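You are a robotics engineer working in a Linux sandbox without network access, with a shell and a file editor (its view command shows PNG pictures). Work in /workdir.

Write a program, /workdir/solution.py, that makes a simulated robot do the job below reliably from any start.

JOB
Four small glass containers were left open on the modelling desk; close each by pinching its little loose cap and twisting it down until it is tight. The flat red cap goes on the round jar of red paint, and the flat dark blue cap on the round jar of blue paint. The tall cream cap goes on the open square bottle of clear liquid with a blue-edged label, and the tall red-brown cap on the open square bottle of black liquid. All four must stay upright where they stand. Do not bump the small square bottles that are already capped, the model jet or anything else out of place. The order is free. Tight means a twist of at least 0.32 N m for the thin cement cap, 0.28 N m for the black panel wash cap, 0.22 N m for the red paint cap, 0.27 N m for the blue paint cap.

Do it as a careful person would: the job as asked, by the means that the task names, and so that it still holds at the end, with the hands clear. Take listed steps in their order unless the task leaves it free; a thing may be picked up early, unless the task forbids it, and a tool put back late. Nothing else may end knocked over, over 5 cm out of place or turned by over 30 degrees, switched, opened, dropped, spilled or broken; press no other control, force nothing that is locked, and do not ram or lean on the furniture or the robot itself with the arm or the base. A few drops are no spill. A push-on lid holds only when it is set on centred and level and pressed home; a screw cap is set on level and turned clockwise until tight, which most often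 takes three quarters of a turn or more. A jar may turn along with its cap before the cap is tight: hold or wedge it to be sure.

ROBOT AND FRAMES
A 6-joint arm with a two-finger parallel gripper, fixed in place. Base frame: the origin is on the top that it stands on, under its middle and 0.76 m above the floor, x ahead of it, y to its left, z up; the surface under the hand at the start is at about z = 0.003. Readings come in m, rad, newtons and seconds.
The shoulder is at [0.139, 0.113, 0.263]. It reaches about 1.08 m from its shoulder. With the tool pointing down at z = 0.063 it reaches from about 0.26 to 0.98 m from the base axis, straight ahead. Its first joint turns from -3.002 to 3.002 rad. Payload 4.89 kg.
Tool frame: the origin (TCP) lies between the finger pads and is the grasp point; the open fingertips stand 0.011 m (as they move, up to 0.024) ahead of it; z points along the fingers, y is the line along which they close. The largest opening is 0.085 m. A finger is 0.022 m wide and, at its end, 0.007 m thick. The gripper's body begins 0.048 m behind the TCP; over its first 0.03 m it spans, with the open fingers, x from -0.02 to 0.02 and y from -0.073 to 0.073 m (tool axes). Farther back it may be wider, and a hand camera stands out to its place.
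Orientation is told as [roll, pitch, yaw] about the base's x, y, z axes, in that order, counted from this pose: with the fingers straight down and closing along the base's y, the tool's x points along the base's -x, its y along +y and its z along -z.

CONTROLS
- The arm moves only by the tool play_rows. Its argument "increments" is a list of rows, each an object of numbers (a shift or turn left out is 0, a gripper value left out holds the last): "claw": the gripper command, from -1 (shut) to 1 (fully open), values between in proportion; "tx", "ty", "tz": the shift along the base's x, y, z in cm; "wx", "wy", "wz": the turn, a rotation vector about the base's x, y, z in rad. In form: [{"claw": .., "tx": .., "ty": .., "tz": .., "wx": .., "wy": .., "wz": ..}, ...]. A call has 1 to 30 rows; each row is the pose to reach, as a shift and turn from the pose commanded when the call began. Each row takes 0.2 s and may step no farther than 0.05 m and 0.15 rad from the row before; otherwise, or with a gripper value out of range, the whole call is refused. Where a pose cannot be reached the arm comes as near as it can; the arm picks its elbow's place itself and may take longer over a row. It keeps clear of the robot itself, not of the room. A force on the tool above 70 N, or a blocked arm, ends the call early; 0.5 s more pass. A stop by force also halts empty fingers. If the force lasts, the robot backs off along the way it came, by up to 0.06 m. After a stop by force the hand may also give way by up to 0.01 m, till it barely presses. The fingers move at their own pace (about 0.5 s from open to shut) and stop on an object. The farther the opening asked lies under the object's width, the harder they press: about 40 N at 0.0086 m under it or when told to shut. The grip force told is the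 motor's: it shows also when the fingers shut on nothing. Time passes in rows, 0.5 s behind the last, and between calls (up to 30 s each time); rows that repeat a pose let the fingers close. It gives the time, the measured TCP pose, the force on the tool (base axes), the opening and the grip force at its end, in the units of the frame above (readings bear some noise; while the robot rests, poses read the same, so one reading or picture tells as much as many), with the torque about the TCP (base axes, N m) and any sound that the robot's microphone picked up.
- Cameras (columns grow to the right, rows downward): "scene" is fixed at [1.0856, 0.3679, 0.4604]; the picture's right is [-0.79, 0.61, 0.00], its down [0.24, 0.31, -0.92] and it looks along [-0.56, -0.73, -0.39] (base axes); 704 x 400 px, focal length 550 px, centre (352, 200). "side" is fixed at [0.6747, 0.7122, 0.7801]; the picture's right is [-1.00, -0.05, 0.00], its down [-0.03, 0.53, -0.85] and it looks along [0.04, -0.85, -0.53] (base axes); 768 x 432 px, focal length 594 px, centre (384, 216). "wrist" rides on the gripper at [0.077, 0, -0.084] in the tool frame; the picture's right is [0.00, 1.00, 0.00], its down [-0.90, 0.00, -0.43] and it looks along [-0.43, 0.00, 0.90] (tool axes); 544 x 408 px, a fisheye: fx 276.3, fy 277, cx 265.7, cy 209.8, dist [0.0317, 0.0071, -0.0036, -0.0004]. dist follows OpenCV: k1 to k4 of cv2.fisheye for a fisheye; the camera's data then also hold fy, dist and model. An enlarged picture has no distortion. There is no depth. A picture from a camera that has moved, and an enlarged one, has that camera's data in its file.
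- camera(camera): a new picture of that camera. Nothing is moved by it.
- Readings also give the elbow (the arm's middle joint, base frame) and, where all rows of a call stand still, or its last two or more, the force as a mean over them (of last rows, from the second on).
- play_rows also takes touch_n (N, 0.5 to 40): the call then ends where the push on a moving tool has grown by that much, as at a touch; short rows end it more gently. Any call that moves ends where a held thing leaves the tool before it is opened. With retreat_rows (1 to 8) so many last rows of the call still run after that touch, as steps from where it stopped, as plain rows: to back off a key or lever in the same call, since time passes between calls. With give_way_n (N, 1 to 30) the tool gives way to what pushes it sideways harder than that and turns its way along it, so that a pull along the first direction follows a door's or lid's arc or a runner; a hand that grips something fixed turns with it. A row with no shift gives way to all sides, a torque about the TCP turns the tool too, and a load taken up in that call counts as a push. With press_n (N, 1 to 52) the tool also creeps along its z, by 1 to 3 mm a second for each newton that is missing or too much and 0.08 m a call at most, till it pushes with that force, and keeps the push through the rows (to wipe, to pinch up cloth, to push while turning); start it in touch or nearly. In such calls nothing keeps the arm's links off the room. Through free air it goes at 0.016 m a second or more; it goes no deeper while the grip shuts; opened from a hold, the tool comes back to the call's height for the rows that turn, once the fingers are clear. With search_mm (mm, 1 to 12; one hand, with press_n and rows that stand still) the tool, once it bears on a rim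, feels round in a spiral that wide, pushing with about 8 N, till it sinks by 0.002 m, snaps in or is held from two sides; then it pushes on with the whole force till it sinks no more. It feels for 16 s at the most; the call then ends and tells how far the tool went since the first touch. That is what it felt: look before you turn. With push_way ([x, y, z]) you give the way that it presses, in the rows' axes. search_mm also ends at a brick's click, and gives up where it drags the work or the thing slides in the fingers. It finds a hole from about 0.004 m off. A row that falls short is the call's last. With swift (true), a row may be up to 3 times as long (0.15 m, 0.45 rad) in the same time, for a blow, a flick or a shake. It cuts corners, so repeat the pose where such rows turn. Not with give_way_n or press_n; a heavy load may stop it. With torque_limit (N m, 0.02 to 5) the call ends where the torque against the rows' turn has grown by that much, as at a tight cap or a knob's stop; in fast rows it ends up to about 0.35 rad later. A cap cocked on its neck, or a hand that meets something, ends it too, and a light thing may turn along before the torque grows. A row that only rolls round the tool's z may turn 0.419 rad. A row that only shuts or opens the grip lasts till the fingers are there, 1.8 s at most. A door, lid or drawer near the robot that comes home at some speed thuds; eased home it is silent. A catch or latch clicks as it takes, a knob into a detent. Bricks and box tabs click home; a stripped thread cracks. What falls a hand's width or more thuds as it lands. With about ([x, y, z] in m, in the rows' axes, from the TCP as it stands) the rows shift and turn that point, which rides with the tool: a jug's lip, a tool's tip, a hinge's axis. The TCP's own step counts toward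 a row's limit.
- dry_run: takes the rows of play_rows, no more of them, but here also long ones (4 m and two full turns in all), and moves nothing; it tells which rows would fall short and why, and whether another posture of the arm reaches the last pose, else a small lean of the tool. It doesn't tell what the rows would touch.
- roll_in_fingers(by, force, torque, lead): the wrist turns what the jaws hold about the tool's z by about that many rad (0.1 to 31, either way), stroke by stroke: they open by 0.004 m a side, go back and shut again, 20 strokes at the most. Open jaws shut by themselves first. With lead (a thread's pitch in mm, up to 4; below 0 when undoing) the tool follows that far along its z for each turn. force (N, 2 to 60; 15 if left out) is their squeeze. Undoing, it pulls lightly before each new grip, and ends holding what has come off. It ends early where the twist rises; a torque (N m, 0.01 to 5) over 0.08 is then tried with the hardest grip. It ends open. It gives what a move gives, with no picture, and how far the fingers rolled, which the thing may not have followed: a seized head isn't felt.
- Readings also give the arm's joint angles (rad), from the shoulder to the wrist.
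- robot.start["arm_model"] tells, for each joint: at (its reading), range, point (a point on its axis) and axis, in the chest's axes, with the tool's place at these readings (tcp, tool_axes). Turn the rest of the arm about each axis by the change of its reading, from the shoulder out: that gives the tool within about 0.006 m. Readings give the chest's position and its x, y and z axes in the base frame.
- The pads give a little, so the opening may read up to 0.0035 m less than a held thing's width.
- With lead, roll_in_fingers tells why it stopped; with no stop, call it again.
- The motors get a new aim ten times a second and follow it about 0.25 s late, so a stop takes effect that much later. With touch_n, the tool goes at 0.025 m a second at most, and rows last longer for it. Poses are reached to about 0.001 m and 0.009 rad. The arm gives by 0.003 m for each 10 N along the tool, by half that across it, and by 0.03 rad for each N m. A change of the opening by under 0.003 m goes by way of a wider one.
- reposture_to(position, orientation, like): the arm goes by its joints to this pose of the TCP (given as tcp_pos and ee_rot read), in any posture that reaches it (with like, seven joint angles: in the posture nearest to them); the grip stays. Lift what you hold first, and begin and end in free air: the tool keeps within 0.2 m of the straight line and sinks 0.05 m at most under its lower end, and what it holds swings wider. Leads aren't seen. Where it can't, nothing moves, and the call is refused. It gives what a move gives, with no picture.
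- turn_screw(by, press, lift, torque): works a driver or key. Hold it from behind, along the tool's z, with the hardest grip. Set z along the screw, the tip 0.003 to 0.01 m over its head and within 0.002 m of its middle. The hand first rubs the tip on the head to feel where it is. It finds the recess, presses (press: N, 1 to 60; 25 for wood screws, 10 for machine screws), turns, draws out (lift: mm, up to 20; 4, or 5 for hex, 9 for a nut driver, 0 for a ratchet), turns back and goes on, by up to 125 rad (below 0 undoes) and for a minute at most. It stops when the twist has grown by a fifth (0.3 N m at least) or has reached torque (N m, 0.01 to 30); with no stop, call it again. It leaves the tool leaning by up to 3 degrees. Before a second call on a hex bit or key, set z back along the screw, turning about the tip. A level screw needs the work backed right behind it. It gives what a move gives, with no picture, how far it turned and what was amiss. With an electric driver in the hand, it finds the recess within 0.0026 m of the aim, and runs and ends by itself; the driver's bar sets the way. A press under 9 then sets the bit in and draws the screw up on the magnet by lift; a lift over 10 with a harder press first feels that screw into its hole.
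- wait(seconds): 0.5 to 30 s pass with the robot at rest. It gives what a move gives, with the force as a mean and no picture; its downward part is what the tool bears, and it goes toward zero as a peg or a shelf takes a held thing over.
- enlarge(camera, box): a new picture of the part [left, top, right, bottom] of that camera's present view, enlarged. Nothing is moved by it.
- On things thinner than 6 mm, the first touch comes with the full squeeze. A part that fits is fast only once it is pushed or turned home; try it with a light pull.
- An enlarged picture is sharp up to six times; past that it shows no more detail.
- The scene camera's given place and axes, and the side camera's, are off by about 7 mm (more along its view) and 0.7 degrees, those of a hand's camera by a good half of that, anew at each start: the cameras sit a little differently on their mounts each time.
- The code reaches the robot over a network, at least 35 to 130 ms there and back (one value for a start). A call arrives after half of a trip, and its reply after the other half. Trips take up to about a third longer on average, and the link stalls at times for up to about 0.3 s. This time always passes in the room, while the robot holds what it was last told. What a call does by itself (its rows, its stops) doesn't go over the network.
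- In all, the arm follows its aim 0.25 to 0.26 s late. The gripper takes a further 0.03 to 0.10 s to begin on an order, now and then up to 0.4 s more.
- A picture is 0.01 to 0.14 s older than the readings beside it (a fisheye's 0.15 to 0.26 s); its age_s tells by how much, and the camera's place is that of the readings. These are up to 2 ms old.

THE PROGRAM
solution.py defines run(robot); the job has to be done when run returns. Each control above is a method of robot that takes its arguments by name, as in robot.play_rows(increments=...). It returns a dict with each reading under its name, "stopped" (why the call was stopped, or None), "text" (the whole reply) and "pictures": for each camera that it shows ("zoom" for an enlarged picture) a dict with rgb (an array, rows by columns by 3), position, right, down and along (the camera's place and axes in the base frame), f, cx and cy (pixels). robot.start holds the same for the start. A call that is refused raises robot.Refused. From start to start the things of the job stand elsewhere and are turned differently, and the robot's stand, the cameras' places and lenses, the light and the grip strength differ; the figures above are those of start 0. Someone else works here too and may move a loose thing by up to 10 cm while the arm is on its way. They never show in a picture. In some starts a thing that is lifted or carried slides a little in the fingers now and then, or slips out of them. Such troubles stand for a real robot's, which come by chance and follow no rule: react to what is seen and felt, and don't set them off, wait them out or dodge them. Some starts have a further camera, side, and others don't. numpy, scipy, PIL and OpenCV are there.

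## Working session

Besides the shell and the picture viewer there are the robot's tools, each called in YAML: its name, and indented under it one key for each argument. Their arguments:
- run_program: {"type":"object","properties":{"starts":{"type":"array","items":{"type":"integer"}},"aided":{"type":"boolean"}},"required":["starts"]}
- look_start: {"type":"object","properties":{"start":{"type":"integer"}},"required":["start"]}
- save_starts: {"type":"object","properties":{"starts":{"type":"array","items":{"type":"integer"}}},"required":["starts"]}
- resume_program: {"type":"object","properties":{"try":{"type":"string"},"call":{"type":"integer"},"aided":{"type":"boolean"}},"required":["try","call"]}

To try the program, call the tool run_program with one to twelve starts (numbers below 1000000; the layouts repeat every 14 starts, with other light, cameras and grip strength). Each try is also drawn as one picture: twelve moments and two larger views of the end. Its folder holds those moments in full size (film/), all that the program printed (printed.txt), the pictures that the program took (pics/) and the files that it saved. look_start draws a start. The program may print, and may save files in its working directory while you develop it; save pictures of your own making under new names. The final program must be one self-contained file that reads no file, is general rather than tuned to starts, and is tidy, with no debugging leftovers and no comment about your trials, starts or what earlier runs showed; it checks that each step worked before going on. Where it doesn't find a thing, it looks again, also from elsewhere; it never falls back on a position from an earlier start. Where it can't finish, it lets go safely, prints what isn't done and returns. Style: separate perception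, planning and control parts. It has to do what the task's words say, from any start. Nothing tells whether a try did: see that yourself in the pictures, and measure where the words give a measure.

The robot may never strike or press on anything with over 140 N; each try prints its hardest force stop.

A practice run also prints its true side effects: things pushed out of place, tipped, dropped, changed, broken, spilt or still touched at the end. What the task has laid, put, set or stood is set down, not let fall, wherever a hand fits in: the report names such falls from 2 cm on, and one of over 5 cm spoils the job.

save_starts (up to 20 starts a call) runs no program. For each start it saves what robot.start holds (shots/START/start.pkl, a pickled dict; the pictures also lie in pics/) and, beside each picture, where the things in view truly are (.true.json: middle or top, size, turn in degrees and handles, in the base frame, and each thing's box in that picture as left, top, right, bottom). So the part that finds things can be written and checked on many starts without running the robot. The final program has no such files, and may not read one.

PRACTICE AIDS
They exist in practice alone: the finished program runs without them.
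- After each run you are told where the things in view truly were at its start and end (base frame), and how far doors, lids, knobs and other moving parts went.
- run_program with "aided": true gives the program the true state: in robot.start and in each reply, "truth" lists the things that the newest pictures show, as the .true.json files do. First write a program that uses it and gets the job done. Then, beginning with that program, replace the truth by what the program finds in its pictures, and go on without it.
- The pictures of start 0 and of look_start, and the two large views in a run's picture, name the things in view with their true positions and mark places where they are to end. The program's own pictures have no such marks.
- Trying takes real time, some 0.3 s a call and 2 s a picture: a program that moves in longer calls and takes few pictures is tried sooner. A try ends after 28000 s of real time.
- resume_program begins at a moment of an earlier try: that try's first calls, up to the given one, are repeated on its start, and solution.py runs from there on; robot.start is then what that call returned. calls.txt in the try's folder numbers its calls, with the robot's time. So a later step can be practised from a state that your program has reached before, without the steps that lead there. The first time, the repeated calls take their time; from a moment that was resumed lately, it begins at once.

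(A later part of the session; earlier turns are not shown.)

```bash
cd /workdir; cat parts/p8_task.py
```

```text
# ======================================================================================
# The task: looking round, and closing one container after the other
# ======================================================================================

TALLEST_CLUTTER = 0.19
DESK_RASTER = (-0.06, 0.07, 0.20, 0.33), np.arange(-0.15, 0.31, 0.075)
WIDE_RASTER = (0.38, 0.26, 0.14, 0.02, -0.10), np.arange(-0.25, 0.36, 0.12)
HOVER = 0.07
SEATING_PRESS, PINCH_PRESS, FINGERTIP_PRESS = 10.0, 23.0, 63.0
FIRST_TWIST, SLOW_TWIST, BRISK_TWIST = np.radians(40), 0.06, 0.13
SEAT_TORQUE, SEAT_TOLERANCE = 0.08, 0.003
DESK_FRICTION = 0.29
ATTEMPTS = 6


class Scout:
    """Moves the hand's camera about, and keeps what is known of the desk."""

    def __init__(self, arm):
        self.arm, self.eye = arm, Eye(arm)
        self.places = {}
        self.mat = self.lamp = self.wall = self.obstacles = None
        self.views = self.cloud = self.white = None

    def points(self, *left_out):
        """The clutter and the things of the job, but for these."""
        return np.vstack([self.cloud] + [hull_of(kind, foot) for kind, foot in self.places.items() if kind not in left_out])

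    def has_found(self, job):
        return {job.cap, job.container} <= self.places.keys()

    def _gap(self, job):
        return (self.places[job.cap] - job.seat(self.places[job.container]))[2] if self.has_found(job) else -np.inf

    def is_covered(self, job):
        """Whether the cap is up on its container, be it only on the rim."""
        return self._gap(job) > -0.005

    def is_capped(self, job):
        """Whether the cap is over its container's neck."""
        return -0.005 < self._gap(job) < job.overlap - 0.002

    def note(self, kind, foot):
        """Keeps where a thing stands, or with None that it stands nowhere; a capped container goes with its cap."""
        self.places.pop(kind, None)
        if foot is not None:
            self.places[kind] = foot
        for job in JOBS:
            if kind is job.cap and self.is_capped(job):
                self.places[job.container] = at_height(foot, self.places[job.container][2])
        self._map()

    def _vacate(self, kind, foot):
        """Takes a thing of the job out of the clutter."""
        self.cloud = self.cloud[~belongs_to(self.cloud, kind, foot)]

    def _map(self):
        points = self.points()
        self.obstacles = Obstacles(self.arm.linkage, self.lamp, self.wall, points[points[:, 2] > self.mat[2] + 0.008])

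    def _map_roughly(self, ceiling):
        self.wall = wall_behind(self.lamp)[0]
        self.obstacles = Obstacles(self.arm.linkage, self.lamp, self.wall, ceiling=ceiling)

    def reach(self, posture):
        """Goes to a posture, if it is one and there is a free way; tells whether it did."""
        route = None if posture is None else plan_route(self.obstacles, self.arm.posture(), posture)
        if route is not None:
            self.arm.travel(route)
        return route is not None

    def face(self, target, distance, yaw, pitch, berth):
        return self.reach(plan_view(self.obstacles, self.eye.in_tool.position, target, distance, yaw, pitch, berth))

    def find_room(self):
        """Finds the mat and the lamp, and returns the hand's views of the lamp."""
        arm = self.arm
        views = self.eye.all_round(arm.robot.start["pictures"])
        for _ in range(4):
            mat = find_mat(views, 0.0)
            self.lamp = mat and find_lamp(views, *mat)
            if self.lamp is not None:
                break
            arm.feel_toward(arm.position + 0.04 * UP, arm.axes, 0.005)
            views += self.eye.all_round()
        else:
            raise Setback("the mat and the lamp can't be made out")
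        self.mat, lamp_views = mat[0], []
        arm.set_opening(0.02)
        for swing in (-0.3, 0.5):
            toward = unit(at_height(self.lamp, 0.0) - self.mat)
            self._map_roughly(min(TALLEST_CLUTTER, arm.position[2] - 0.05))
            if self.face(self.mat + 0.32 * toward + 0.24 * UP, 0.42, np.arctan2(toward[1], toward[0]) + swing, -0.9, 0.05):
                lamp_views.append(self.eye.wide())
                better = find_lamp(views + lamp_views, *mat)
                self.lamp = self.lamp if better is None else better
        return lamp_views

    def _raster(self, across, along):
        """Views from above, at spots that count from the mat's middle toward the wall and along it, away from the lamp."""
        yaw, views = self.lamp[2], []
        away = heading(yaw) * np.sign(heading(yaw) @ (self.mat - at_height(self.lamp, 0.0)))
        for row, depth in enumerate(across):
            for step in along[::1 - 2 * (row % 2)]:
                target = self.mat + step * away - depth * heading(yaw + np.pi / 2)
                if self.face(target, 0.37, yaw + np.pi * (row % 2 - 0.5), (0.27, 0.09)[len(views) % 2], 0.03):
                    views.append(self.eye.wide())
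        if len(views) < 8:
            raise Setback("the desk can't be looked over")
        return views

    def survey(self):
        """Looks the desk over: gauges the camera's mount, and maps the lamp, the wall and the clutter."""
        lamp_views = self.find_room()
        self._map_roughly(TALLEST_CLUTTER)
        self.views = self._raster(*DESK_RASTER)
        self.eye.correction = find_mount(self.views)[0]
        for view in self.views + lamp_views:
            view.remount(self.eye.correction)
        if lamp_views:
            self.lamp = refine_lamp(lamp_views, self.lamp)
        self._map_clutter()

    def survey_again(self):
        self.views = self._raster(*DESK_RASTER)
        self._map_clutter()

    def _map_clutter(self):
        self.cloud = tidied(edge_cloud(self.views, 220, 0.22, 0.002, 2))
        for kind, foot in self.places.items():
            self._vacate(kind, foot)
        self.wall = find_wall(self.cloud, wall_behind(self.lamp)[0])
        self.mat = at_height(self.mat, np.median(self.cloud[abs(self.cloud[:, 2]) < 0.015, 2]))
        self.white = white_of(self.views)
        self._map()

    def _round(self, target, distance, take):
        """What take gives with the camera on three sides of the target."""
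        yaws = np.arctan2(target[1], target[0]) - 0.25 + np.array([-2.1, 0.0, 2.1]) * (1 if self.arm.posture()[5] > 0 else -1)
        return [take() for yaw in yaws if self.face(target, distance, yaw, 0.0, 0.02)]

    def _was_empty(self, kind, foot):
        """Whether the survey saw nothing here, so that it is not a like thing among the clutter."""
        return (belongs_to(self.cloud, kind, foot) & (self.cloud[:, 2] > foot[2] + kind.height / 2)).sum() < 20

    def _spots(self, kind):
        """Spots worth a close look: where the thing was, what wide views round there show, and what the whole desk shows."""
        middle = self.mat - 0.1 * self.wall[:3]
        spots = [self.places[kind]] if kind in self.places else likely_spots(self.views, self.white, kind, middle, 0.42)
        yield from spots
        if spots:
            last, below = spots[0], at_height(spots[0], self.mat[2])
            views = self._round(below, 0.3, self.eye.wide)
            if last[2] > below[2] + 0.02:
                yield from filter(lambda spot: self._was_empty(kind, spot), likely_spots(views, self.white, kind, last, 0.15))
            yield from likely_spots(views, self.white, kind, below, 0.18)
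        self.views = self._raster(*WIDE_RASTER)
        yield from likely_spots(self.views, self.white, kind, middle, 0.5)

    def locate(self, kind):
        """Finds a thing, makes sure of it from close by, and returns where its foot is."""
        missed = []
        for spot in self._spots(kind):
            target = spot + kind.rings[0][0] * UP
            views = self._round(target, 0.2, lambda: self.eye.close(target, 0.07))
            foot = identify(views, self.white, kind, spot) if len(views) > 1 else None
            if foot is not None:
                for vacated in [foot] + [old for old in missed[:1] if np.linalg.norm(old - foot) < 0.12]:
                    self._vacate(kind, vacated)
                self.note(kind, foot)
                return foot
            missed.append(spot)
        self.note(kind, None)
        raise Setback(f"the {kind.name} can't be found")

    def glance(self, kind, within):
        """Where one close look from here shows a thing, if that is so near to its known place, or None."""
        foot = self.places[kind]
        seen, match = fit_on_level([self.eye.close(foot + kind.rings[0][0] * UP, 0.045)], kind, foot)
        return seen if match > 0.22 and np.linalg.norm(seen - foot) < within else None

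    def confirm(self, kind, within):
        """Where a thing is, by a glance or else by a search."""
        seen = self.glance(kind, within)
        return self.locate(kind) if seen is None else seen

    def insist_on(self, kind):
        """Finds a thing anew, which is a setback if it is no longer where it was."""
        before = self.places[kind]
        if np.linalg.norm(self.locate(kind) - before) > 0.002:
            raise Setback(f"the {kind.name} has been moved")

    def check_round(self, job):
        """Looks whether the things of the other jobs that stood near this one's container have been moved."""
        here = self.places[job.container]
        for other in JOBS:
            for kind in (other.cap,) if self.is_covered(other) else (other.cap, other.container):
                foot = self.places.get(kind)
                if other is not job and foot is not None and np.linalg.norm(foot - here) < 0.19:
                    with suppress(Setback):
                        if self.face(foot + kind.rings[0][0] * UP, 0.22, self.arm.yaw(), 0.0, 0.02):
                            self.confirm(kind, 0.004)


class Hand:
    """Brings the hand down on things from above, and back up again."""

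    def __init__(self, scout):
        self.arm, self.scout = scout.arm, scout
        self.low = False

    def _go_to(self, position, axes):
        if np.linalg.norm(self.arm.position - position) > 0.002 and not self.scout.reach(self.arm.linkage.posture(position, axes)):
            raise Setback("there is no free way")
        self.arm.settle(position, axes)

    def hover(self, stance, place, kind=None):
        """Goes to stand off from a place, and makes sure that the thing there has not been moved."""
        if stance is None:
            raise Setback("there is no room for the hand")
        position, axes = stance.pose(place)
        position = position - HOVER * axes[:, 2]
        self._go_to(position, axes)
        if kind and self.scout.glance(kind, 0.002) is None:
            self.scout.insist_on(kind)
            self._go_to(position, axes)

    def descend(self, stance, place):
        self.low = True
        if self.arm.feel_toward(*stance.pose(place), 0.005):
            raise Setback("the hand met something on its way down")
        self.arm.settle(*stance.pose(place))

    def touch_down(self, stance, place):
        """Sinks till the held point rests on something, no lower than the place, and returns where it is then."""
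        if not self.arm.feel_toward(*stance.pose(place), 0.0015):
            raise Setback("there was nothing to bear on")
        return self.held_point(stance)

    def held_point(self, stance):
        return self.arm.position + self.arm.axes @ stance.grip.hold

    def turned(self, stance):
        """How far the hand has turned clockwise from the start of its stance."""
        return -turn_between(stance.pose(self.arm.position)[1], self.arm.axes)[2]

    def pinching(self, cap):
        return abs(self.arm.width - 2 * cap.radius) < 0.003

    def pinch(self, cap):
        self.arm.set_opening(0.0)
        if not self.pinching(cap):
            self.open_round(cap)
            raise Setback(f"the fingers did not close on the {cap.name}")

    def open_round(self, cap):
        self.arm.set_opening(2 * cap.radius + FINGER_GAP)

    def rise(self, straight_up=0.002):
        """Leaves the work: first straight up, and then back the way that the fingers point."""
        if self.low:
            self.arm.relieve(self.arm.position)
            self.arm.lift_off(straight_up)
            self.arm.move(self.arm.position - HOVER * self.arm.axes[:, 2], self.arm.axes)
            self.low = False


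class Capper:
    """Does one job: picks the cap up, sets it on its container, screws it down and tightens it."""

    def __init__(self, hand, job):
        self.hand, self.arm, self.scout = hand, hand.arm, hand.scout
        self.job, self.cap, self.container, self.places = job, job.cap, job.container, hand.scout.places
        self.carried = None
        self.home = None

    def _turnings(self, grips):
        scout = self.scout
        return turning_stances(scout.obstacles, scout.points(self.cap, self.container), self.job, self.places[self.container], grips)

    def pick_stance(self):
        if not self.scout.has_found(self.job):
            return None
        return plan_pick(self.scout.obstacles, self.scout.points(self.cap), self.places[self.cap], self._turnings(pinches(self.cap)))

    def _pick(self):
        hand, arm, foot, stance = self.hand, self.arm, self.places[self.cap], self.pick_stance()
        hand.open_round(self.cap)
        hand.hover(stance, foot, self.cap)
        hand.descend(stance, foot)
        hand.pinch(self.cap)
        self.carried = replace(stance.grip, hold=arm.axes.T @ (foot - arm.position) * [1, 0, 1])
        from_rim = self.scout.is_covered(self.job)
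        self.home = self.home if from_rim else foot
        self.scout.note(self.cap, None)
        hand.rise(self.job.overlap if from_rim else 0.002)

    def _engages(self, stance):
        """Gives the carried cap a first twist; one that stalls is turned back, since it is not over the neck."""
        hand, arm = self.hand, self.arm
        arm.press(PINCH_PRESS, hand.held_point(stance))
        stalled = arm.twist(hand.held_point(stance), min(stance.sweep, FIRST_TWIST), SLOW_TWIST, 0.75 * SEAT_TORQUE)
        if stalled:
            arm.press(SEATING_PRESS, hand.held_point(stance))
            arm.twist(hand.held_point(stance), -abs(hand.turned(stance)) - 0.05, SLOW_TWIST, 2 * SEAT_TORQUE)
        arm.relieve(hand.held_point(stance))
        return not stalled

    def _set_on(self):
        """Lowers the carried cap over the neck, starts it on the thread, and looks how it sits."""
        hand, arm, foot = self.hand, self.arm, self.places[self.container]
        stance, = self._turnings([self.carried])
        rim = foot + self.container.height * UP
        hand.hover(stance, rim, self.container)
        if not hand.pinching(self.cap):
            raise Setback(f"the {self.cap.name} has slipped out")
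        hand.descend(stance, rim + 0.018 * UP)
        if self.scout.glance(self.container, 0.004) is None:
            hand.rise()
            self.scout.insist_on(self.container)
            hand.hover(stance, rim)
        hand.descend(stance, rim + 0.008 * UP)
        touched = hand.touch_down(stance, self.job.seat(foot) - 0.004 * UP)
        arm.press(SEATING_PRESS, touched)
        if hand.held_point(stance)[2] > max(touched[2] - 0.0028, rim[2] - 0.0022):
            arm.feel_for_hole()
        if not self._engages(stance):
            arm.feel_for_hole()
            if not self._engages(stance):
                hand.rise(0.012)
                self._put_back()
                raise Setback(f"the {self.cap.name} does not go over the neck")
        hand.open_round(self.cap)
        self.carried = None
        self.scout.note(self.cap, at_height(hand.held_point(stance), rim[2] - 0.004))
        hand.rise()
        self.scout.locate(self.cap)
        if not self.scout.is_capped(self.job):
            raise Setback(f"the {self.cap.name} does not sit on the neck")

    def _screw_down(self):
        """Pinches the cap on the neck and twists it, stroke by stroke, till it stalls twice running."""
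        hand, arm, foot = self.hand, self.arm, self.places[self.cap]
        self.scout.check_round(self.job)
        stance, seat = cheapest(self._turnings(pinches(self.cap))), self.job.seat(self.places[self.container])[2]
        hand.open_round(self.cap)
        hand.hover(stance, foot, self.cap)
        hand.descend(stance, foot)
        stalls, turn_left = 0, (foot[2] - seat + SEAT_TOLERANCE) / THREAD_LEAD
        while True:
            hand.pinch(self.cap)
            arm.press(PINCH_PRESS, hand.held_point(stance))
            sweep, pace = (SWEEPS[0], SLOW_TWIST) if stalls else (stance.sweep, BRISK_TWIST)
            stalls = stalls + 1 if arm.twist(hand.held_point(stance), sweep, pace, SEAT_TORQUE) else 0
            turned = hand.turned(stance)
            foot = at_height(hand.held_point(stance), max(foot[2] - THREAD_LEAD * turned, seat))
            turn_left -= max(turned, 0.1)
            self.scout.note(self.cap, foot)
            arm.relieve(foot)
            hand.open_round(self.cap)
            if stalls > 1 or turn_left < 0:
                break
            arm.follow(*stance.pose(foot, np.linspace(turned, 0, 150)))
            arm.settle(*stance.pose(foot))
        hand.rise()
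        self.scout.locate(self.cap)

    def _bear_and_twist(self, stance, torque):
        """Pins the container to the desk through its cap and twists; tells whether the torque was felt."""
        hand, arm = self.hand, self.arm
        top = self.job.seat(self.places[self.container]) + self.cap.height * UP
        hand.hover(stance, top)
        hand.descend(stance, top + (self.job.overlap + 0.002) * UP)
        pivot = hand.touch_down(stance, top - 0.005 * UP)
        if pivot[2] > top[2] + SEAT_TOLERANCE:
            raise Setback(f"the {self.cap.name} is not screwed down")
        felt = False
        with suppress(Setback):
            arm.press(FINGERTIP_PRESS, pivot)
            felt = arm.twist(pivot, stance.sweep, BRISK_TWIST, torque)
        arm.relieve(pivot)
        hand.rise(0.005)
        self.scout.note(self.cap, self.scout.confirm(self.cap, 0.008))
        return felt

    def _tighten(self):
        """Twists till the torque is felt: once with a wide margin, or twice where the container's footing leaves little."""
        scout, job, foot = self.scout, self.job, self.places[self.cap]
        stance = plan_press(scout.obstacles, scout.points(self.cap, self.container), foot + self.cap.height * UP)
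        self.arm.set_opening(0.0)
        proofs = 0
        for margin in [min(0.08, DESK_FRICTION * FINGERTIP_PRESS * self.container.radius - job.torque)] + [0.015] * 6:
            if self._bear_and_twist(stance, job.torque + margin):
                proofs += 2 if margin > 0.05 else 1
            if np.linalg.norm(self.places[self.cap] - foot) > 0.015:
                raise Setback(f"the {self.container.name} is not where it stood")
            if proofs > 1:
                return
        raise Setback(f"the {self.container.name} turns along with its cap")

    def _get_clear(self):
        """Leaves the work after a setback; a cap that is still carried stays in the hand."""
        hand = self.hand
        if self.carried and not hand.pinching(self.cap):
            self.carried = None
            self.scout.note(self.cap, at_height(self.arm.position, self.scout.mat[2]))
        if hand.low and not self.carried and hand.pinching(self.cap):
            self.arm.relieve(self.arm.position)
            hand.open_round(self.cap)
        hand.rise(0.012 if self.carried else 0.002)

    def _lay_down(self, position, axes):
        """Sinks toward a pose till the carried cap rests on something, and lets go of it there."""
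        hand, arm = self.hand, self.arm
        hand.low = True
        arm.feel_toward(position, axes, 0.003)
        hand.open_round(self.cap)
        self.scout.note(self.cap, arm.position + arm.axes @ self.carried.hold)
        self.carried = None
        hand.rise()

    def _put_back(self):
        """Sets a cap that is still carried down where it was taken from the desk."""
        if self.carried:
            near = within_reach(self.scout.points(), self.home, self.home[2])
            stance = best_stance(self.scout.obstacles, near, self.home, self.carried)
            self.hand.hover(stance, self.home)
            self._lay_down(*stance.pose(self.home - 0.008 * UP))

    def _let_go(self):
        """Frees the hand: a cap that can't be put back is set down where it is."""
        for _ in range(3):
            with suppress(Setback):
                self._get_clear()
                self._put_back()
                return
        if self.carried:
            self._lay_down(at_height(self.arm.position, self.scout.mat[2]), self.arm.axes)

    def look(self):
        """Finds the cap, unless it is in the hand, and the container, unless the cap hides it."""
        if not self.carried:
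            self.scout.locate(self.cap)
        if not self.scout.is_covered(self.job):
            self.scout.locate(self.container)

    def close(self):
        """Does the job, starting again after setbacks; returns None, or what stood in the way."""
        for attempt in range(ATTEMPTS):
            try:
                self._get_clear()
                if attempt % 3 == 2:
                    self._put_back()
                if attempt or not self.scout.has_found(self.job):
                    self.look()
                if not self.scout.is_capped(self.job):
                    if not self.carried:
                        self._pick()
                    self._set_on()
                self._screw_down()
                self._tighten()
                return None
            except Setback as setback:
                trouble = str(setback)
                print(f"{self.container.name}: {trouble}")
        self._let_go()
        return trouble


def close_all(troubles):
    """Does the jobs that are still open, the most cramped first, and notes what stood in the way of each."""
    cappers = [capper for capper, trouble in troubles.items() if trouble]
    for capper in cappers:
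        with suppress(Setback):
            capper.look()
    stances = {capper: capper.pick_stance() for capper in cappers}
    for capper in sorted(cappers, key=lambda capper: -stances[capper].cost if stances[capper] else 0):
        troubles[capper] = capper.close()


def run(robot):
    scout = Scout(Arm(robot))
    hand = Hand(scout)
    troubles = {Capper(hand, job): "not reached" for job in JOBS}
    try:
        scout.survey()
        close_all(troubles)
        if any(troubles.values()):
            scout.survey_again()
            close_all(troubles)
        scout.face(scout.mat, 0.37, scout.lamp[2], 0.0, 0.03)
    except Setback as setback:
        print(f"Giving up: {setback}")
    for capper, trouble in troubles.items():
        print(f"{capper.container.name}: " + (f"not done ({trouble})" if trouble else "closed and tight"))
```

```bash
cd /workdir; cat parts/p0_head.py parts/p6_planning.py; cat dev/trace.py; cat dev/drift.py
```

```text
"""Puts the four loose caps on their containers and twists them tight."""

import itertools
from contextlib import suppress
from dataclasses import dataclass, replace

import cv2
import numpy as np
from scipy import ndimage
from scipy.optimize import least_squares
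from scipy.sparse import coo_matrix
from scipy.sparse.csgraph import connected_components
from scipy.spatial import cKDTree
from scipy.spatial.transform import Rotation




# ======================================================================================
# Planning: clearance, routes and the poses to look and to work from
# ======================================================================================

WIDE_BERTH = 0.035
WRIST_BALLS = 15
GAZE = unit([-0.18, 0.0, 1.0])
POSTURE_SCALE = np.array([1, 1, 1, 0.26, 0.26, 0.08])


class Obstacles:
    """What the arm has to keep clear of: the lamp, the wall, and the clutter as points or as all that is under a ceiling."""

    def __init__(self, linkage, lamp, wall, clutter=None, ceiling=0.0):
        self.linkage = linkage
        self.lamp = cKDTree(placed(lamp_surface(), lamp)[0])
        self.wall = wall
        self.clutter = None if clutter is None else cKDTree(clutter[:, :3])
        self.ceiling = ceiling

    def _to_clutter(self, centres):
        if self.clutter is None:
            return centres[..., 2] - self.ceiling
        return np.minimum(self.clutter.query(centres, distance_upper_bound=0.09)[0], centres[..., 2])

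    def _room(self, position, axes, last):
        """The room from the lamp, the wall and the end of the reach, and from the clutter for the balls from the wrist to the last."""
        centres, radii, slack = self.linkage.balls(position, axes)
        distances = np.minimum(self.lamp.query(centres, distance_upper_bound=0.13)[0], centres @ self.wall[:3] + self.wall[3])
        low = slice(-len(HAND_BALLS) - WRIST_BALLS, last)
        distances[..., low] = np.minimum(distances[..., low], self._to_clutter(centres[..., low, :]))
        return np.minimum((np.minimum(distances, 0.13) - radii).min(-1), 2 * slack)

    def of_arm(self, position, axes):
        """The room that the arm has, leaving aside how near the hand is to the clutter."""
        return self._room(position, axes, -len(HAND_BALLS))

    def of_posture(self, postures):
        return self._room(*self.linkage.pose(postures), None)


def along_route(corners, count):
    """So many postures on each leg between the corners, and the length of each step."""
    legs = np.diff(corners, axis=-2)
    postures = corners[..., :-1, None, :] + np.linspace(0, 1, count + 1)[1:, None] * legs[..., None, :]
    lengths = np.linalg.norm(legs * POSTURE_SCALE, axis=-1) / count
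    return postures.reshape(corners.shape[:-2] + (-1, 6)), np.repeat(lengths, count, axis=-1)


def plan_route(obstacles, start, goal):
    """Corners of a short route that gives everything a wide berth, or None if there is no free one."""
    ends = obstacles.of_posture(np.array([start, goal]))

    def tightest(corners):
        return obstacles.of_posture(along_route(corners, 60)[0]).min()

    def costs(routes):
        postures, lengths = along_route(routes, 14)
        lack = np.maximum(WIDE_BERTH - obstacles.of_posture(postures), 0) / WIDE_BERTH
        return (lengths * (1 + 40 * lack ** 2 + 200 * lack ** 6)).sum(-1)

    route = np.array([start, goal])
    if tightest(route) >= min(WIDE_BERTH, ends.min()) - 0.002:
        return route
    chance = np.random.default_rng(0)
    spread = np.array([0.12, 0.12, 0.06, 0.15, 0.15, 0.6]) * [[0], [0.6], [1], [0.6], [0]]
    routes = start + np.array([0, 0.1, 0.5, 0.9, 1])[None, :, None] * (goal - start)
    for effort in range(3):
        for scale in np.geomspace(1.0, 0.08, 10 + 6 * effort):
            parents = routes[chance.integers(len(routes), size=70 * (effort + 1))]
            changed = chance.random(parents.shape) < max(scale, 0.4)
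            routes = np.concatenate([routes, parents + scale * spread * changed * chance.normal(size=parents.shape)])
            routes[:, 1:-1, 5] = routes[:, 1:-1, 5].clip(-obstacles.linkage.roll_limit, obstacles.linkage.roll_limit)
            routes = routes[np.argsort(costs(routes))[:6]]
        if tightest(routes[0]) >= min(WIDE_BERTH / 2, ends.min()) - 0.003:
            break
    return routes[0] if tightest(routes[0]) >= min(0.004, ends.min() - 0.004) else None


def plan_view(obstacles, lens, target, distance, yaw, pitch, berth):
    """The free posture that shows the target to the hand's camera most nearly as asked, or None."""
    leans = np.arange(-0.48, 0.5, 0.12)
    changes = np.array(list(itertools.product(np.radians(np.arange(-180, 180, 15)), leans, leans, (0, 0.03, 0.06, 0.1))))
    changes = changes[np.argsort(abs(changes) @ [1, 3, 3.1, 15], kind="stable")]
    for batch in np.array_split(changes, 40):
        axes = tool_axes(yaw + batch[:, 0], pitch + batch[:, 1], batch[:, 2])
        ahead = lens + (distance + batch[:, 3:]) * GAZE
        postures = obstacles.linkage.posture(target - (axes @ ahead[..., None])[..., 0], axes)
        free = (abs(postures[:, 5]) < obstacles.linkage.roll_limit) & (obstacles.of_posture(postures) >= berth)
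        if free.any():
            return postures[free][0]
    return None


YAW_STEP = np.radians(5)
YAWS = np.arange(72) * YAW_STEP
PITCHES = np.radians(np.arange(-28, 29, 4))
BANKS = np.radians(np.arange(-12, 13, 2))
SWEEPS = np.radians([25, 40, 60, 90, 130])
AMPLE_ROOM, LEAST_ROOM = 0.012, 0.0015
FINGER_GAP, PRESS_SWEEP = 0.008, np.radians(20)


@dataclass(frozen=True)
class Grip:
    """The hand's lean and opening, the point of the tool that is to lie on the work, and how awkward that is."""
    pitch: float
    bank: float
    opening: float
    hold: np.ndarray
    cost: float


@dataclass(frozen=True)
class Stance:
    """A grip, the yaw it starts from, how far it may turn clockwise from there, and how cramped all that is."""
    grip: Grip
    yaw: float
    sweep: float
    cost: float

    def pose(self, place, turned=0.0):
        axes = tool_axes(self.yaw - turned, self.grip.pitch, self.grip.bank)
        return place - axes @ self.grip.hold, axes


def pinches(cap):
    """The grips with the pads on the cap's side and their corners above its foot; they hold the middle of that foot."""
    for pitch, depth, aside in itertools.product(PITCHES, (0.015, 0.009), (0.0, 0.003)):
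        up = tool_axes(0.0, pitch)[2]
        tips = max(cap.height - depth, 0.003 + 0.011 * abs(up[0]))
        contact = cap.height - tips - aside * abs(up[0])
        if contact > 0.006:
            hold = tip_ahead(2 * cap.radius) * UP - tips * up + [aside * np.sign(pitch), 0, 0]
            yield Grip(pitch, 0.0, 2 * cap.radius + FINGER_GAP, hold, 0.6 * abs(pitch) + 0.001 / contact + 20 * aside)


def fingertip_grips():
    """The shut hand, upright or banked round the edge where its tips meet; these hold the middle of that edge."""
    return [Grip(0.0, bank, 0.0, tip_ahead(0.0) * UP, 1.5 * abs(bank)) for bank in BANKS]


def within_reach(points, place, ground):
    """Those of the points above the ground that a hand could come near while it works at this place."""
    away = np.linalg.norm(points[:, :2] - place[:2], axis=1)
    lowest = np.maximum(place[2] - 0.012 + 0.3 * np.maximum(away - 0.045, 0), ground + 0.007)
    points = points[(away < 0.17) & (points[:, 2] > lowest)]
    points = points[np.argsort(points[:, 3], kind="stable")]
    return points[np.unique(np.floor(points[:, :3] / 0.002), axis=0, return_index=True)[1]]


def cheapest(stances):
    return min(filter(None, stances), key=lambda stance: stance.cost, default=None)


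def best_stance(obstacles, points, place, grip, sweeps=(0.0,), rises=(0.0,)):
    """The roomiest stance for a grip that may turn by one of the sweeps and rise by each of the rises, or None."""
    axes = tool_axes(YAWS, grip.pitch, grip.bank)
    positions, boxes = place - axes @ grip.hold, hand_boxes(grip.opening)
    rooms = np.minimum(obstacles.of_arm(positions, axes) - 0.004, AMPLE_ROOM)
    rooms[abs(obstacles.linkage.posture(positions, axes)[:, 5]) > obstacles.linkage.roll_limit] = 0
    for k, rise in itertools.product(np.flatnonzero(rooms > LEAST_ROOM), rises):
        rooms[k] = min(rooms[k], hand_clearance(points, positions[k] + rise * UP, axes[k], boxes))
    stances = []
    for sweep in sweeps:
        swept = np.min([np.roll(rooms, k) for k in range(round(sweep / YAW_STEP) + 1)], axis=0)
        k = np.argmax(swept + 0.05 * ndimage.gaussian_filter1d(swept, 3, mode="wrap"))
        if swept[k] > LEAST_ROOM:
            stances.append(Stance(grip, YAWS[k], sweep, grip.cost + 0.004 / swept[k] + (0.25 / sweep if sweep else 0)))
    return cheapest(stances)


def turning_stances(obstacles, points, job, foot, grips):
    """For each grip, the best stance to screw a cap onto the container whose foot is here, or None."""
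    near = within_reach(points, job.seat(foot), foot[2])
    return [best_stance(obstacles, near, job.seat(foot), grip, SWEEPS, (0.0, 0.016)) for grip in grips]


def plan_pick(obstacles, points, cap_foot, turnings):
    """The stance to pick a cap up in such that its grip also suits one of the turning stances, or None."""
    near = within_reach(points, cap_foot, cap_foot[2])
    picks = [(best_stance(obstacles, near, cap_foot, turning.grip), turning) for turning in turnings if turning]
    return cheapest(replace(pick, cost=pick.cost + turning.cost - pick.grip.cost) for pick, turning in picks if pick)


def plan_press(obstacles, points, top):
    """The stance in which the fingertips bear on the top of a cap and turn it, or None."""
    near = within_reach(points, top, -np.inf)
    return cheapest(best_stance(obstacles, near, top, grip, (PRESS_SWEEP,)) for grip in fingertip_grips())


# ---- dev tracing ----
import time as _time, inspect as _inspect, pickle as _pickle
np.set_printoptions(precision=1, suppress=True, linewidth=200)
_T = {}
_state = {'t': 0, 'n': 0}
class _Spy:
    def __init__(s, r): s.r = r; s.start = r.start; s.Refused = r.Refused
    def __getattr__(s, n):
        def call(**k):
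            rep = getattr(s.r, n)(**k); _state['n'] += 1; _state['t'] = rep.get('time', _state['t']); _state['rep'] = rep
            for t in rep.get('truth', []) or []:
                o = _T.get(t['name'])
                if o and np.linalg.norm(np.subtract(o['centre'], t['centre'])) > 0.006 and t['name'] in [j.container.name for j in JOBS]: _log('TRUE MOVE', t['name'], o['centre'], t['centre'])
                _T[t['name']] = t
            for l in rep['text'].split('\n'):
                if 'sound' in l or 'heard' in l or 'micro' in l: _log('SOUND', l)
            return rep
        return call
def _log(*a):
    with open('trace.txt', 'a') as f: print('[%d %.0f]' % (_state['n'], _state['t']), *a, file=f)
def _err(kind, foot):
    t = _T.get(kind.name)
    return None if t is None or foot is None else (foot - at_height(t['centre'], t['foot_top_z'][0])) * 1000
def _wrap(cls, name, after):
    f = getattr(cls, name) if cls else globals()[name]
    def g(*a, **k):
        r = f(*a, **k)
        try: after(r, *a)
        except Exception as e: _log('HOOK ERROR', name, repr(e))
        return r
    if cls: setattr(cls, name, g)
    else: globals()[name] = g
_st = lambda s: s and 'yaw %.0f pitch %.0f bank %.0f sweep %.0f hold %s cost %.2f' % (*np.degrees([s.yaw, s.grip.pitch, s.grip.bank, s.sweep]), s.grip.hold * 1000, s.cost)
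def _caller():
    return [f.function for f in _inspect.stack(0)[2:7] if f.function not in ('g', '<lambda>', '_ramp', '_play', '_after_play')][:2]
def _after_play(r, s, *a):
    w = _caller()
    if r or w[0] in ('press', 'twist', 'feel_for_hole', 'set_opening'):
        _log('   ', w[0], 'p', s.position * 1000, 'roll %.0f' % np.degrees(s.posture()[5]), 'F', s.force, 'w', s.width, (r or '')[:50])
    if w[0] == 'feel_for_hole': _log(_state['rep']['text'][:300])
_wrap(Arm, '_play', _after_play)
_wrap(Scout, 'find_room', lambda r, s: _log('lamp', s.lamp * 1000, 'mat', s.mat * 1000, len(r)))
def _after_survey(r, s):
    _log('survey', len(s.views), 'lamp', s.lamp * 1000, 'wall', s.wall * 1000, 'mount', s.eye.correction * 1000, 'level', s.mat[2], len(s.cloud)); np.save('cloud.npy', s.cloud.astype(np.float32))
_wrap(Scout, 'survey', _after_survey)
_wrap(None, 'fit_in_space', lambda r, v, k, near: _log('fit', k.name, len(v), r[0] * 1000, 'match %.2f' % r[1], 'err', _err(k, r[0])))
_wrap(None, 'fit_on_level', lambda r, v, k, near: len(v) == 1 and _log('glance', k.name, (r[0] - near) * 1000, 'match %.2f' % r[1], 'err', _err(k, near)))
_wrap(Hand, 'descend', lambda r, s, st, place: _log('down', _st(st)))
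_wrap(Scout, 'note', lambda r, s, k, foot: [_log('  gap %.1f' % (s._gap(j) * 1000), foot * 1000) for j in JOBS if j.cap is k and s.is_covered(j)])
_wrap(None, 'identify', lambda r, *a: r is None and _log('  rejected'))
_wrap(Hand, 'touch_down', lambda r, s, st, place: _log('  touch', r * 1000, 'above aim %.1f' % ((r - place)[2] * 1000)))
_wrap(Capper, '_engages', lambda r, s, st: _log('  engages', r))
def _true(s, tag):
    c, k = _T.get(s.cap.name), _T.get(s.container.name)
    tn = lambda t: [v for n, v in t.items() if 'turn' in n or 'yaw' in n][:1]
    if c and k: _log('TRUE', tag, s.cap.name, 'cap z', np.array(c['foot_top_z']) * 1000, tn(c), 'container', np.array(k['centre']) * 1000, tn(k))
for _n in ('_pick', '_set_on', '_screw_down', '_bear_and_twist'):
    _wrap(Capper, _n, lambda r, s, *a, n=_n: (_state.__setitem__('capper', s), _true(s, n + ' %s %s' % (r, a[1:]))))
def _held(r, s, *a):
    c = _state.get('capper')
    if c and c.carried and c.cap.name in _T:
        s.arm.call('camera', camera='wrist'); t = _T[c.cap.name]
        foot = s.arm.position + s.arm.axes @ c.carried.hold
        _log('held hover', c.cap.name, 'true-est in tool axes', s.arm.axes.T @ (np.array(t['centre']) - foot - c.cap.height / 2 * UP) * 1000, 'zspan %.1f' % (np.diff(t['foot_top_z'])[0] * 1000))
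_wrap(Hand, 'hover', _held)
_print = print
def print(*a, **k):
    _print(*a, **k)
    if 'file' not in k: _log('PRINT', *a)
_run = run
def run(robot):
    t = _time.process_time()
    try: _run(_Spy(robot))
    finally: _log('cpu %.0f' % (_time.process_time() - t), 'rss', __import__('resource').getrusage(0).ru_maxrss // 1024)
import sys,re,numpy as np
for d in sys.argv[1:]:
    print('==',d[-7:]); last={}; st=''; line={}
    for l in open(d+'/trace.txt'):
        if ' down ' in l: st='y%s p%s b%s s%s'%re.search(r'yaw (\S+) pitch (\S+) bank (\S+) sweep (\S+)',l).groups()
        m=re.search(r'TRUE (\S+) (\S+) \(.*?\) (\w+) .*container \[([^\]]*)\] \[([^\]]*)\]',l)
        if m:
            p=np.array(m[4].split(),float)[:2]; t=float(m[5]); n=m[3]
            if n in last:
                dp=np.linalg.norm(p-last[n][0]); dt=(t-last[n][1]+180)%360-180
                line[n]=line.get(n,'')+' | %s%s %.0fmm %+.0f%s'%(m[1][1:4],{'True':'!','False':'?','None':''}[m[2]],dp,dt,' (%s)'%st if dp>=3.5 or dt>5 else '')
            last[n]=p,t
    for n,v in line.items(): print('%-5s'%n,v)
```

```bash
cd /workdir; ls runs/028; ls runs/028/*47*; python dev/drift.py runs/028/*/ | head -c 5000
```

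```text
== /028/*/ls: cannot access 'runs/028': No such file or directory
ls: cannot access 'runs/028/*47*': No such file or directory
Traceback (most recent call last):
  File "/workdir/dev/drift.py", line 4, in <module>
    for l in open(d+'/trace.txt'):
             ~~~~^^^^^^^^^^^^^^^^
FileNotFoundError: [Errno 2] No such file or directory: 'runs/028/*//trace.txt'
```

```bash
cd /workdir; cat parts/p1_geometry.py
```

```text
# ======================================================================================
# Geometry: rotations, cameras, and the shapes of the arm and the hand
# ======================================================================================

UP = np.array([0.0, 0.0, 1.0])
FINGERS_DOWN = np.diag([-1.0, 1.0, -1.0])
FULL_OPENING = 0.085


def unit(v):
    v = np.asarray(v, float)
    return v / np.maximum(np.linalg.norm(v, axis=-1, keepdims=True), 1e-12)


def wrap(angle):
    return (angle + np.pi) % (2 * np.pi) - np.pi


def dot(a, b):
    return (a * b).sum(-1)


def turn(vector):
    vector = np.asarray(vector, float)
    return Rotation.from_rotvec(vector.reshape(-1, 3)).as_matrix().reshape(vector.shape + (3,))


def turn_between(a, b):
    """The rotation vector that takes the axes a to the axes b."""
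    return Rotation.from_matrix(b @ a.T).as_rotvec()


def heading(angle):
    return np.stack([np.cos(angle), np.sin(angle), np.zeros_like(angle)], -1)


def tool_axes(yaw, pitch=0.0, bank=0.0):
    """Fingers down and the camera looking along yaw, leant within the pads' plane (pitch) and across it (bank)."""
    about_x, about_y, about_z = (turn(np.multiply.outer(angle, axis)) for angle, axis in zip((bank, pitch, yaw), np.eye(3)))
    return about_z @ FINGERS_DOWN @ about_x @ about_y


def at_height(point, z):
    return np.array([point[0], point[1], z])


def circle(centre, radius, count, axis=UP):
    """Points of a circle and their outward directions."""
    first = unit(np.cross(axis, UP if abs(axis[2]) < 0.9 else [0.0, -1.0, 0.0]))
    angles = np.linspace(0, 2 * np.pi, count, endpoint=False)
    outward = np.outer(np.cos(angles), first) + np.outer(np.sin(angles), np.cross(axis, first))
    return centre + radius * outward, outward


class View:
    """A picture with the pose and the lens of its camera."""

    def __init__(self, picture, hand=None):
        self.rgb = np.ascontiguousarray(picture["rgb"])
        self.given_position = np.array(picture["position"], float)
        axes = np.array([picture["right"], picture["down"], picture["along"]], float).T
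        self.given_axes = Rotation.from_matrix(axes).as_matrix()
        self.position, self.axes = self.given_position, self.given_axes
        self.focal = np.array([picture["f"], picture.get("fy", picture["f"])], float)
        self.dist = np.array(picture["dist"], float) if picture.get("model") == "fisheye" else None
        self.centre = np.array([picture["cx"], picture["cy"]], float) - 0.5
        self.size = np.array(self.rgb.shape[1::-1])
        self.clear = np.ones(self.rgb.shape[:2], bool) if hand is None else ~self._hidden_by(*hand)

    def _hidden_by(self, position, axes, opening):
        """The pixels that show the hand, what is between its fingers, or the rim of the lens."""
        pixels = self.pixels()
        rays, lens = self.rays(pixels) @ axes, (self.position - position) @ axes
        hidden = np.linalg.norm(pixels - self.centre, axis=-1) > (np.inf if self.dist is None else 1.08 * self.focal[0])
        for _, x, _, y, z in hand_boxes(opening):
            if 0 < x < lens[0]:
                points = lens + rays * (x + 0.002 - lens[0]) / np.minimum(rays[..., :1], -1e-6)
                hidden |= (abs(points[..., 1]) < y + 0.003) & (points[..., 2] < z + 0.004)
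        return hidden

    def hide(self, centres, radii):
        """Marks what lies behind these balls as not seen."""
        clear = self.clear.astype(np.uint8)
        for centre, radius in zip(centres, radii):
            depth = (centre - self.position) @ self.axes[:, 2]
            if depth > radius:
                cv2.circle(clear, self.project(centre).astype(int), int(self.focal[0] * radius / depth) + 6, 0, -1)
        self.clear = clear > 0
        return self

    def pixels(self):
        return np.stack(np.meshgrid(*map(np.arange, self.size)), -1)

    def remount(self, correction):
        """Applies a shift and a turn, in the camera's own axes, to its given pose."""
        self.position = self.given_position + self.given_axes @ correction[:3]
        self.axes = self.given_axes @ turn(correction[3:6])
        return self

    def _bend(self, angle):
        k, square = self.dist, angle * angle
        return 1 + square * (k[0] + square * (k[1] + square * (k[2] + square * k[3])))

    def project(self, points):
        local = (np.asarray(points) - self.position) @ self.axes
        across, depth = local[..., :2], local[..., 2:]
        if self.dist is None:
            plane = across / np.maximum(depth, 1e-4)
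        else:
            radius = np.hypot(across[..., :1], across[..., 1:]) + 1e-9
            angle = np.minimum(np.arctan2(radius, depth), 1.5)
            plane = across / radius * angle * self._bend(angle)
        return plane * self.focal + self.centre

    def local_rays(self, pixels):
        plane = (np.asarray(pixels, float) - self.centre) / self.focal
        if self.dist is None:
            return unit(np.concatenate([plane, np.ones_like(plane[..., :1])], -1))
        radius = np.hypot(plane[..., :1], plane[..., 1:]) + 1e-9
        angle = radius
        for _ in range(6):
            angle = radius / self._bend(angle)
        return np.concatenate([plane / radius * np.sin(angle), np.cos(angle)], -1)

    def rays(self, pixels):
        return self.local_rays(pixels) @ self.axes.T

    def inside(self, pixels, border=0):
        return ((pixels >= border) & (pixels <= self.size - 1 - border)).all(-1)


def sample(image, pixels):
    """Bilinear values of an image at an array of pixels."""
    pixels = np.asarray(pixels, np.float32)
    flat = pixels.reshape(-1, 2)
    padded = np.resize(flat, (-(-len(flat) // 256), 256, 2))
    values = cv2.remap(image, padded, None, cv2.INTER_LINEAR, borderMode=cv2.BORDER_REPLICATE)
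    return values.reshape((-1,) + image.shape[2:])[:len(flat)].reshape(pixels.shape[:-1] + image.shape[2:])


def knuckle(opening):
    """Tool y and z of the pivot that carries a finger."""
    swing = opening / 2 - 0.0057
    return 0.0132 + swing, np.sqrt(0.0575 ** 2 - swing ** 2) - 0.0775


def tip_ahead(opening):
    """How far the fingertips stand ahead of the TCP."""
    return knuckle(opening)[1] + 0.0445


def hand_boxes(opening):
    """The hand as boxes (x from, x to, |y| from, |y| to, z of the front) that reach back to the wrist."""
    y, z = knuckle(opening)
    pad = opening / 2
    elbow_y = 0.060 + 0.09 * opening
    links = [(y + 0.024 + share * (elbow_y - y - 0.018), z - 0.001 - 0.040 * max(share - 0.25, 0))
             for share in (0.0, 0.25, 0.5, 0.75, 1.0)]
    return np.array([(-0.011, 0.011, pad, pad + 0.0075, z + 0.0445),
                     (-0.011, 0.011, pad, pad + 0.0140, z + 0.0390),
                     (-0.020, 0.020, pad, y + 0.0080, z + 0.0080),
                     (-0.020, 0.020, 0.0, y + 0.0080, -0.048),
                     (-0.020, 0.020, 0.0, 0.045, -0.060),
                     (-0.038, 0.038, 0.0, 0.038, -0.088),
                     (-0.056, 0.0, 0.0, 0.020, -0.074),
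                     (0.060, 0.102, 0.0, 0.018, -0.076)]
                    + [(-0.015, 0.015, pad, outer, front) for outer, front in links])


def hand_clearance(points, position, axes, boxes):
    """The least distance from the hand's boxes to any of the points (x, y, z, doubt), with its doubt added."""
    x, y, z = np.float32((points[:, :3] - position) @ axes).T
    back, front, inner, outer, ahead = np.float32(boxes).T[:, :, None]
    dx = np.maximum(np.maximum(back - x, x - front), 0)
    dy = np.maximum(np.maximum(inner - abs(y), abs(y) - outer), 0)
    dz = np.maximum(z - ahead, 0)
    return (np.sqrt((dx * dx + dy * dy + dz * dz).min(0)) + points[:, 3]).min(initial=1.0)


HAND_BALLS = np.array([(0, 0, -0.125, 0.040), (0, 0, -0.090, 0.042), (-0.042, 0, -0.098, 0.030),
                       (0.082, 0, -0.097, 0.024), (0.052, 0, -0.115, 0.016), (0, 0, 0.010, 0.022)]
                      + [(0, side * y, z, radius) for side in (-1, 1) for y, z, radius in
                         ((0.052, -0.078, 0.018), (0.040, -0.045, 0.024), (0.018, -0.020, 0.024), (0.020, 0.010, 0.016))])


class Linkage:
    """Closed-form kinematics of the arm with its elbow up, sized from the arm's own model.

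    A posture is (x, y, z of the TCP, lean about x, lean about y, angle of the last joint).
    """

    def __init__(self, start):
        model = start["arm_model"]
        chest, chest_axes = np.array(start["chest position"]), np.array(start["chest axes"]).T
        base, shoulder, _, elbow, wrist1, wrist2, wrist3 = np.array(model["point"]) @ chest_axes.T + chest
        left = chest_axes @ model["axis"][1]
        link = chest_axes @ model["axis"][5]
        wrist3 = wrist2 + link * ((wrist3 - wrist2) @ link)
        self.base = base
        self.offsets = [(point - base) @ left for point in (shoulder, elbow, wrist2)]
        self.upper_arm = np.linalg.norm(np.cross(elbow - shoulder, left))
        self.forearm = np.linalg.norm(wrist1 - elbow)
        self.wrist = np.linalg.norm(wrist3 - wrist2)
        self.hand = np.linalg.norm(chest_axes @ model["tcp"] + chest - wrist3)
        self.roll_limit = min(abs(end) for end in model["range"][6]) - 0.2

    def _joints(self, position, along):
        """Points and axes of the six joints, and the slack left in the arm's reach."""
        wrist3 = position - self.hand * along
        out = wrist3 - self.base
        aside = np.arcsin(np.minimum(self.offsets[2] / np.hypot(out[..., 0], out[..., 1]), 1.0))
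        left = heading(np.arctan2(out[..., 1], out[..., 0]) - aside + np.pi / 2)
        link = unit(np.cross(along, left))
        wrist2 = wrist3 - self.wrist * link
        wrist1 = wrist2 - (self.offsets[2] - self.offsets[1]) * left
        root = self.base + self.offsets[1] * left
        span = np.linalg.norm(wrist1 - root, axis=-1, keepdims=True)
        ahead = (wrist1 - root) / span
        part = (self.upper_arm ** 2 - self.forearm ** 2 + span ** 2) / (2 * span)
        elbow = root + part * ahead + np.sqrt(np.maximum(self.upper_arm ** 2 - part ** 2, 0)) * np.cross(ahead, left)
        slack = np.minimum(self.upper_arm + self.forearm - span, span - 0.12)[..., 0]
        return (self.base, self.base + self.offsets[0] * left, elbow, wrist1, wrist2, wrist3), \
               (UP, left, left, left, link, along), slack

    def _roll(self, position, axes):
        left = self._joints(position, axes[..., 2])[1][1]
        return np.arctan2(dot(np.cross(left, axes[..., 1]), axes[..., 2]), dot(left, axes[..., 1]))

    def posture(self, position, axes):
        tilt = np.cross(-UP, axes[..., 2])
        lean = unit(tilt) * np.arctan2(np.linalg.norm(tilt, axis=-1), -axes[..., 2, 2])[..., None]
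        return np.concatenate([position, lean[..., :2], self._roll(position, axes)[..., None]], -1)

    def pose(self, posture):
        position, axes = posture[..., :3], turn(posture[..., 3:] * [1, 1, 0]) @ FINGERS_DOWN
        return position, axes @ turn((posture[..., 5] - self._roll(position, axes))[..., None] * UP)

    def balls(self, position, axes):
        """Centres and radii of balls that cover the arm and the hand, and the slack left in the reach."""
        (_, shoulder, elbow, wrist1, wrist2, wrist3), (_, left, _, _, link, along), slack = \
            self._joints(position, axes[..., 2])
        outer_elbow = elbow + (self.offsets[0] - self.offsets[1]) * left
        forearm = elbow + 0.09 * unit(wrist1 - elbow)
        tubes = ((shoulder, outer_elbow, 0.059, 0.059, 9), (outer_elbow + 0.015 * left, elbow, 0.060, 0.060, 6),
                 (elbow, forearm, 0.060, 0.042, 4), (forearm, wrist1, 0.041, 0.041, 12),
                 (wrist1 - 0.036 * left, wrist2, 0.041, 0.042, 7), (wrist2 - 0.020 * link, wrist3, 0.043, 0.043, 4),
                 (wrist3 - 0.020 * along, wrist3 + 0.085 * along, 0.043, 0.043, 4))
        centres = [np.linspace(a, b, count, axis=-2) for a, b, _, _, count in tubes]
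        radii = [np.linspace(first, last, count) for _, _, first, last, count in tubes]
        hand = position[..., None, :] + HAND_BALLS[:, :3] @ np.swapaxes(axes, -1, -2)
        return np.concatenate(centres + [hand], -2), np.concatenate(radii + [HAND_BALLS[:, 3]]), slack

    def jacobian(self, position, axes):
        points, joint_axes, _ = self._joints(position, axes[:, 2])
        return np.vstack([np.cross(joint_axes, position - np.array(points)).T, np.transpose(joint_axes)])
```

```bash
cd /workdir; ls -la runs | tail -40; ls runs/* | tail -40; ls data tmp | head -80; df -h . 
```

```text
drwxr-xr-x  2 agent agent 4096 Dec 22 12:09 019_start11
drwxr-xr-x  2 agent agent 4096 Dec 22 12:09 019_start12
drwxr-xr-x  2 agent agent 4096 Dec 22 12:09 019_start13
drwxr-xr-x  2 agent agent 4096 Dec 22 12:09 019_start7
drwxr-xr-x  2 agent agent 4096 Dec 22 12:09 019_start8
drwxr-xr-x  2 agent agent 4096 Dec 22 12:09 019_start9
drwxr-xr-x  2 agent agent 4096 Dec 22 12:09 020_start10
drwxr-xr-x  2 agent agent 4096 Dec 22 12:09 020_start13
drwxr-xr-x  2 agent agent 4096 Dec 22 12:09 020_start4
drwxr-xr-x  2 agent agent 4096 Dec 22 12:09 022_start2
drwxr-xr-x  2 agent agent 4096 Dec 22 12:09 023_start0
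drwxr-xr-x  2 agent agent 4096 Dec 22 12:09 023_start10
drwxr-xr-x  2 agent agent 4096 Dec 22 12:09 023_start13
drwxr-xr-x  2 agent agent 4096 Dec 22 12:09 023_start3
drwxr-xr-x  2 agent agent 4096 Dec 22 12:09 023_start4
drwxr-xr-x  2 agent agent 4096 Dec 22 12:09 023_start5
drwxr-xr-x  2 agent agent 4096 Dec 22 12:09 023_start6
drwxr-xr-x  2 agent agent 4096 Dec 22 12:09 023_start8
drwxr-xr-x  2 agent agent 4096 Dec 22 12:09 023_start9
drwxr-xr-x  2 agent agent 4096 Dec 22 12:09 024_start2
drwxr-xr-x  2 agent agent 4096 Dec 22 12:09 025_start2
drwxr-xr-x  2 agent agent 4096 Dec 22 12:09 026_start2
drwxr-xr-x  2 agent agent 4096 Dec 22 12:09 027_start43
drwxr-xr-x  2 agent agent 4096 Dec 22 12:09 027_start44
drwxr-xr-x  2 agent agent 4096 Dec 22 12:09 027_start46
drwxr-xr-x  2 agent agent 4096 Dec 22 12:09 027_start47
drwxr-xr-x  2 agent agent 4096 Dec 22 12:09 027_start48
drwxr-xr-x  2 agent agent 4096 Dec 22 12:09 027_start49
drwxr-xr-x  2 agent agent 4096 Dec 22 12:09 027_start51
drwxr-xr-x  2 agent agent 4096 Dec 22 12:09 027_start53
drwxr-xr-x  2 agent agent 4096 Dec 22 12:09 027_start54
drwxr-xr-x  2 agent agent 4096 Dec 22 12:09 027_start55
drwxr-xr-x  2 agent agent 4096 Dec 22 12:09 028_start43
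drwxr-xr-x  2 agent agent 4096 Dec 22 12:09 028_start44
drwxr-xr-x  2 agent agent 4096 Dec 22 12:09 028_start47
drwxr-xr-x  2 agent agent 4096 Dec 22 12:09 028_start49
drwxr-xr-x  2 agent agent 4096 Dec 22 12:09 028_start51
drwxr-xr-x  2 agent agent 4096 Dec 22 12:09 028_start53
drwxr-xr-x  2 agent agent 4096 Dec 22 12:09 028_start54
drwxr-xr-x  2 agent agent 4096 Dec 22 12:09 028_start55

runs/028_start49:
calls.txt
cloud.npy
film.png
printed.txt
solution.py
trace.txt

runs/028_start51:
calls.txt
cloud.npy
film.png
printed.txt
solution.py
trace.txt

runs/028_start53:
calls.txt
cloud.npy
film.png
printed.txt
solution.py
trace.txt

runs/028_start54:
calls.txt
cloud.npy
film.png
printed.txt
solution.py
trace.txt

runs/028_start55:
calls.txt
cloud.npy
film.png
printed.txt
solution.py
trace.txt
data:
18.pkl
24.pkl
27.pkl
cloud18.npy
cloud24.npy
cloud27.npy
mount0.npy
mount1.npy
mount10.npy
mount11.npy
mount12.npy
mount13.npy
mount18.npy
mount2.npy
mount24.npy
mount27.npy
mount3.npy
mount4.npy
mount5.npy
mount6.npy
mount7.npy
mount8.npy
mount9.npy

tmp:
a.png
b.png
cand0.pkl
cand1.pkl
held.png
mem.log
o1
o1.txt
o2
o2.txt
scene_0.png
scene_12.png
scene_6.png
side_0.png
side_12.png
side_6.png
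trace.txt
v.py
wrist_0.png
wrist_12.png
wrist_6.png
Filesystem      Size  Used Avail Use% Mounted on
/dev/vda        252G  2.0G   80G   3% /
```

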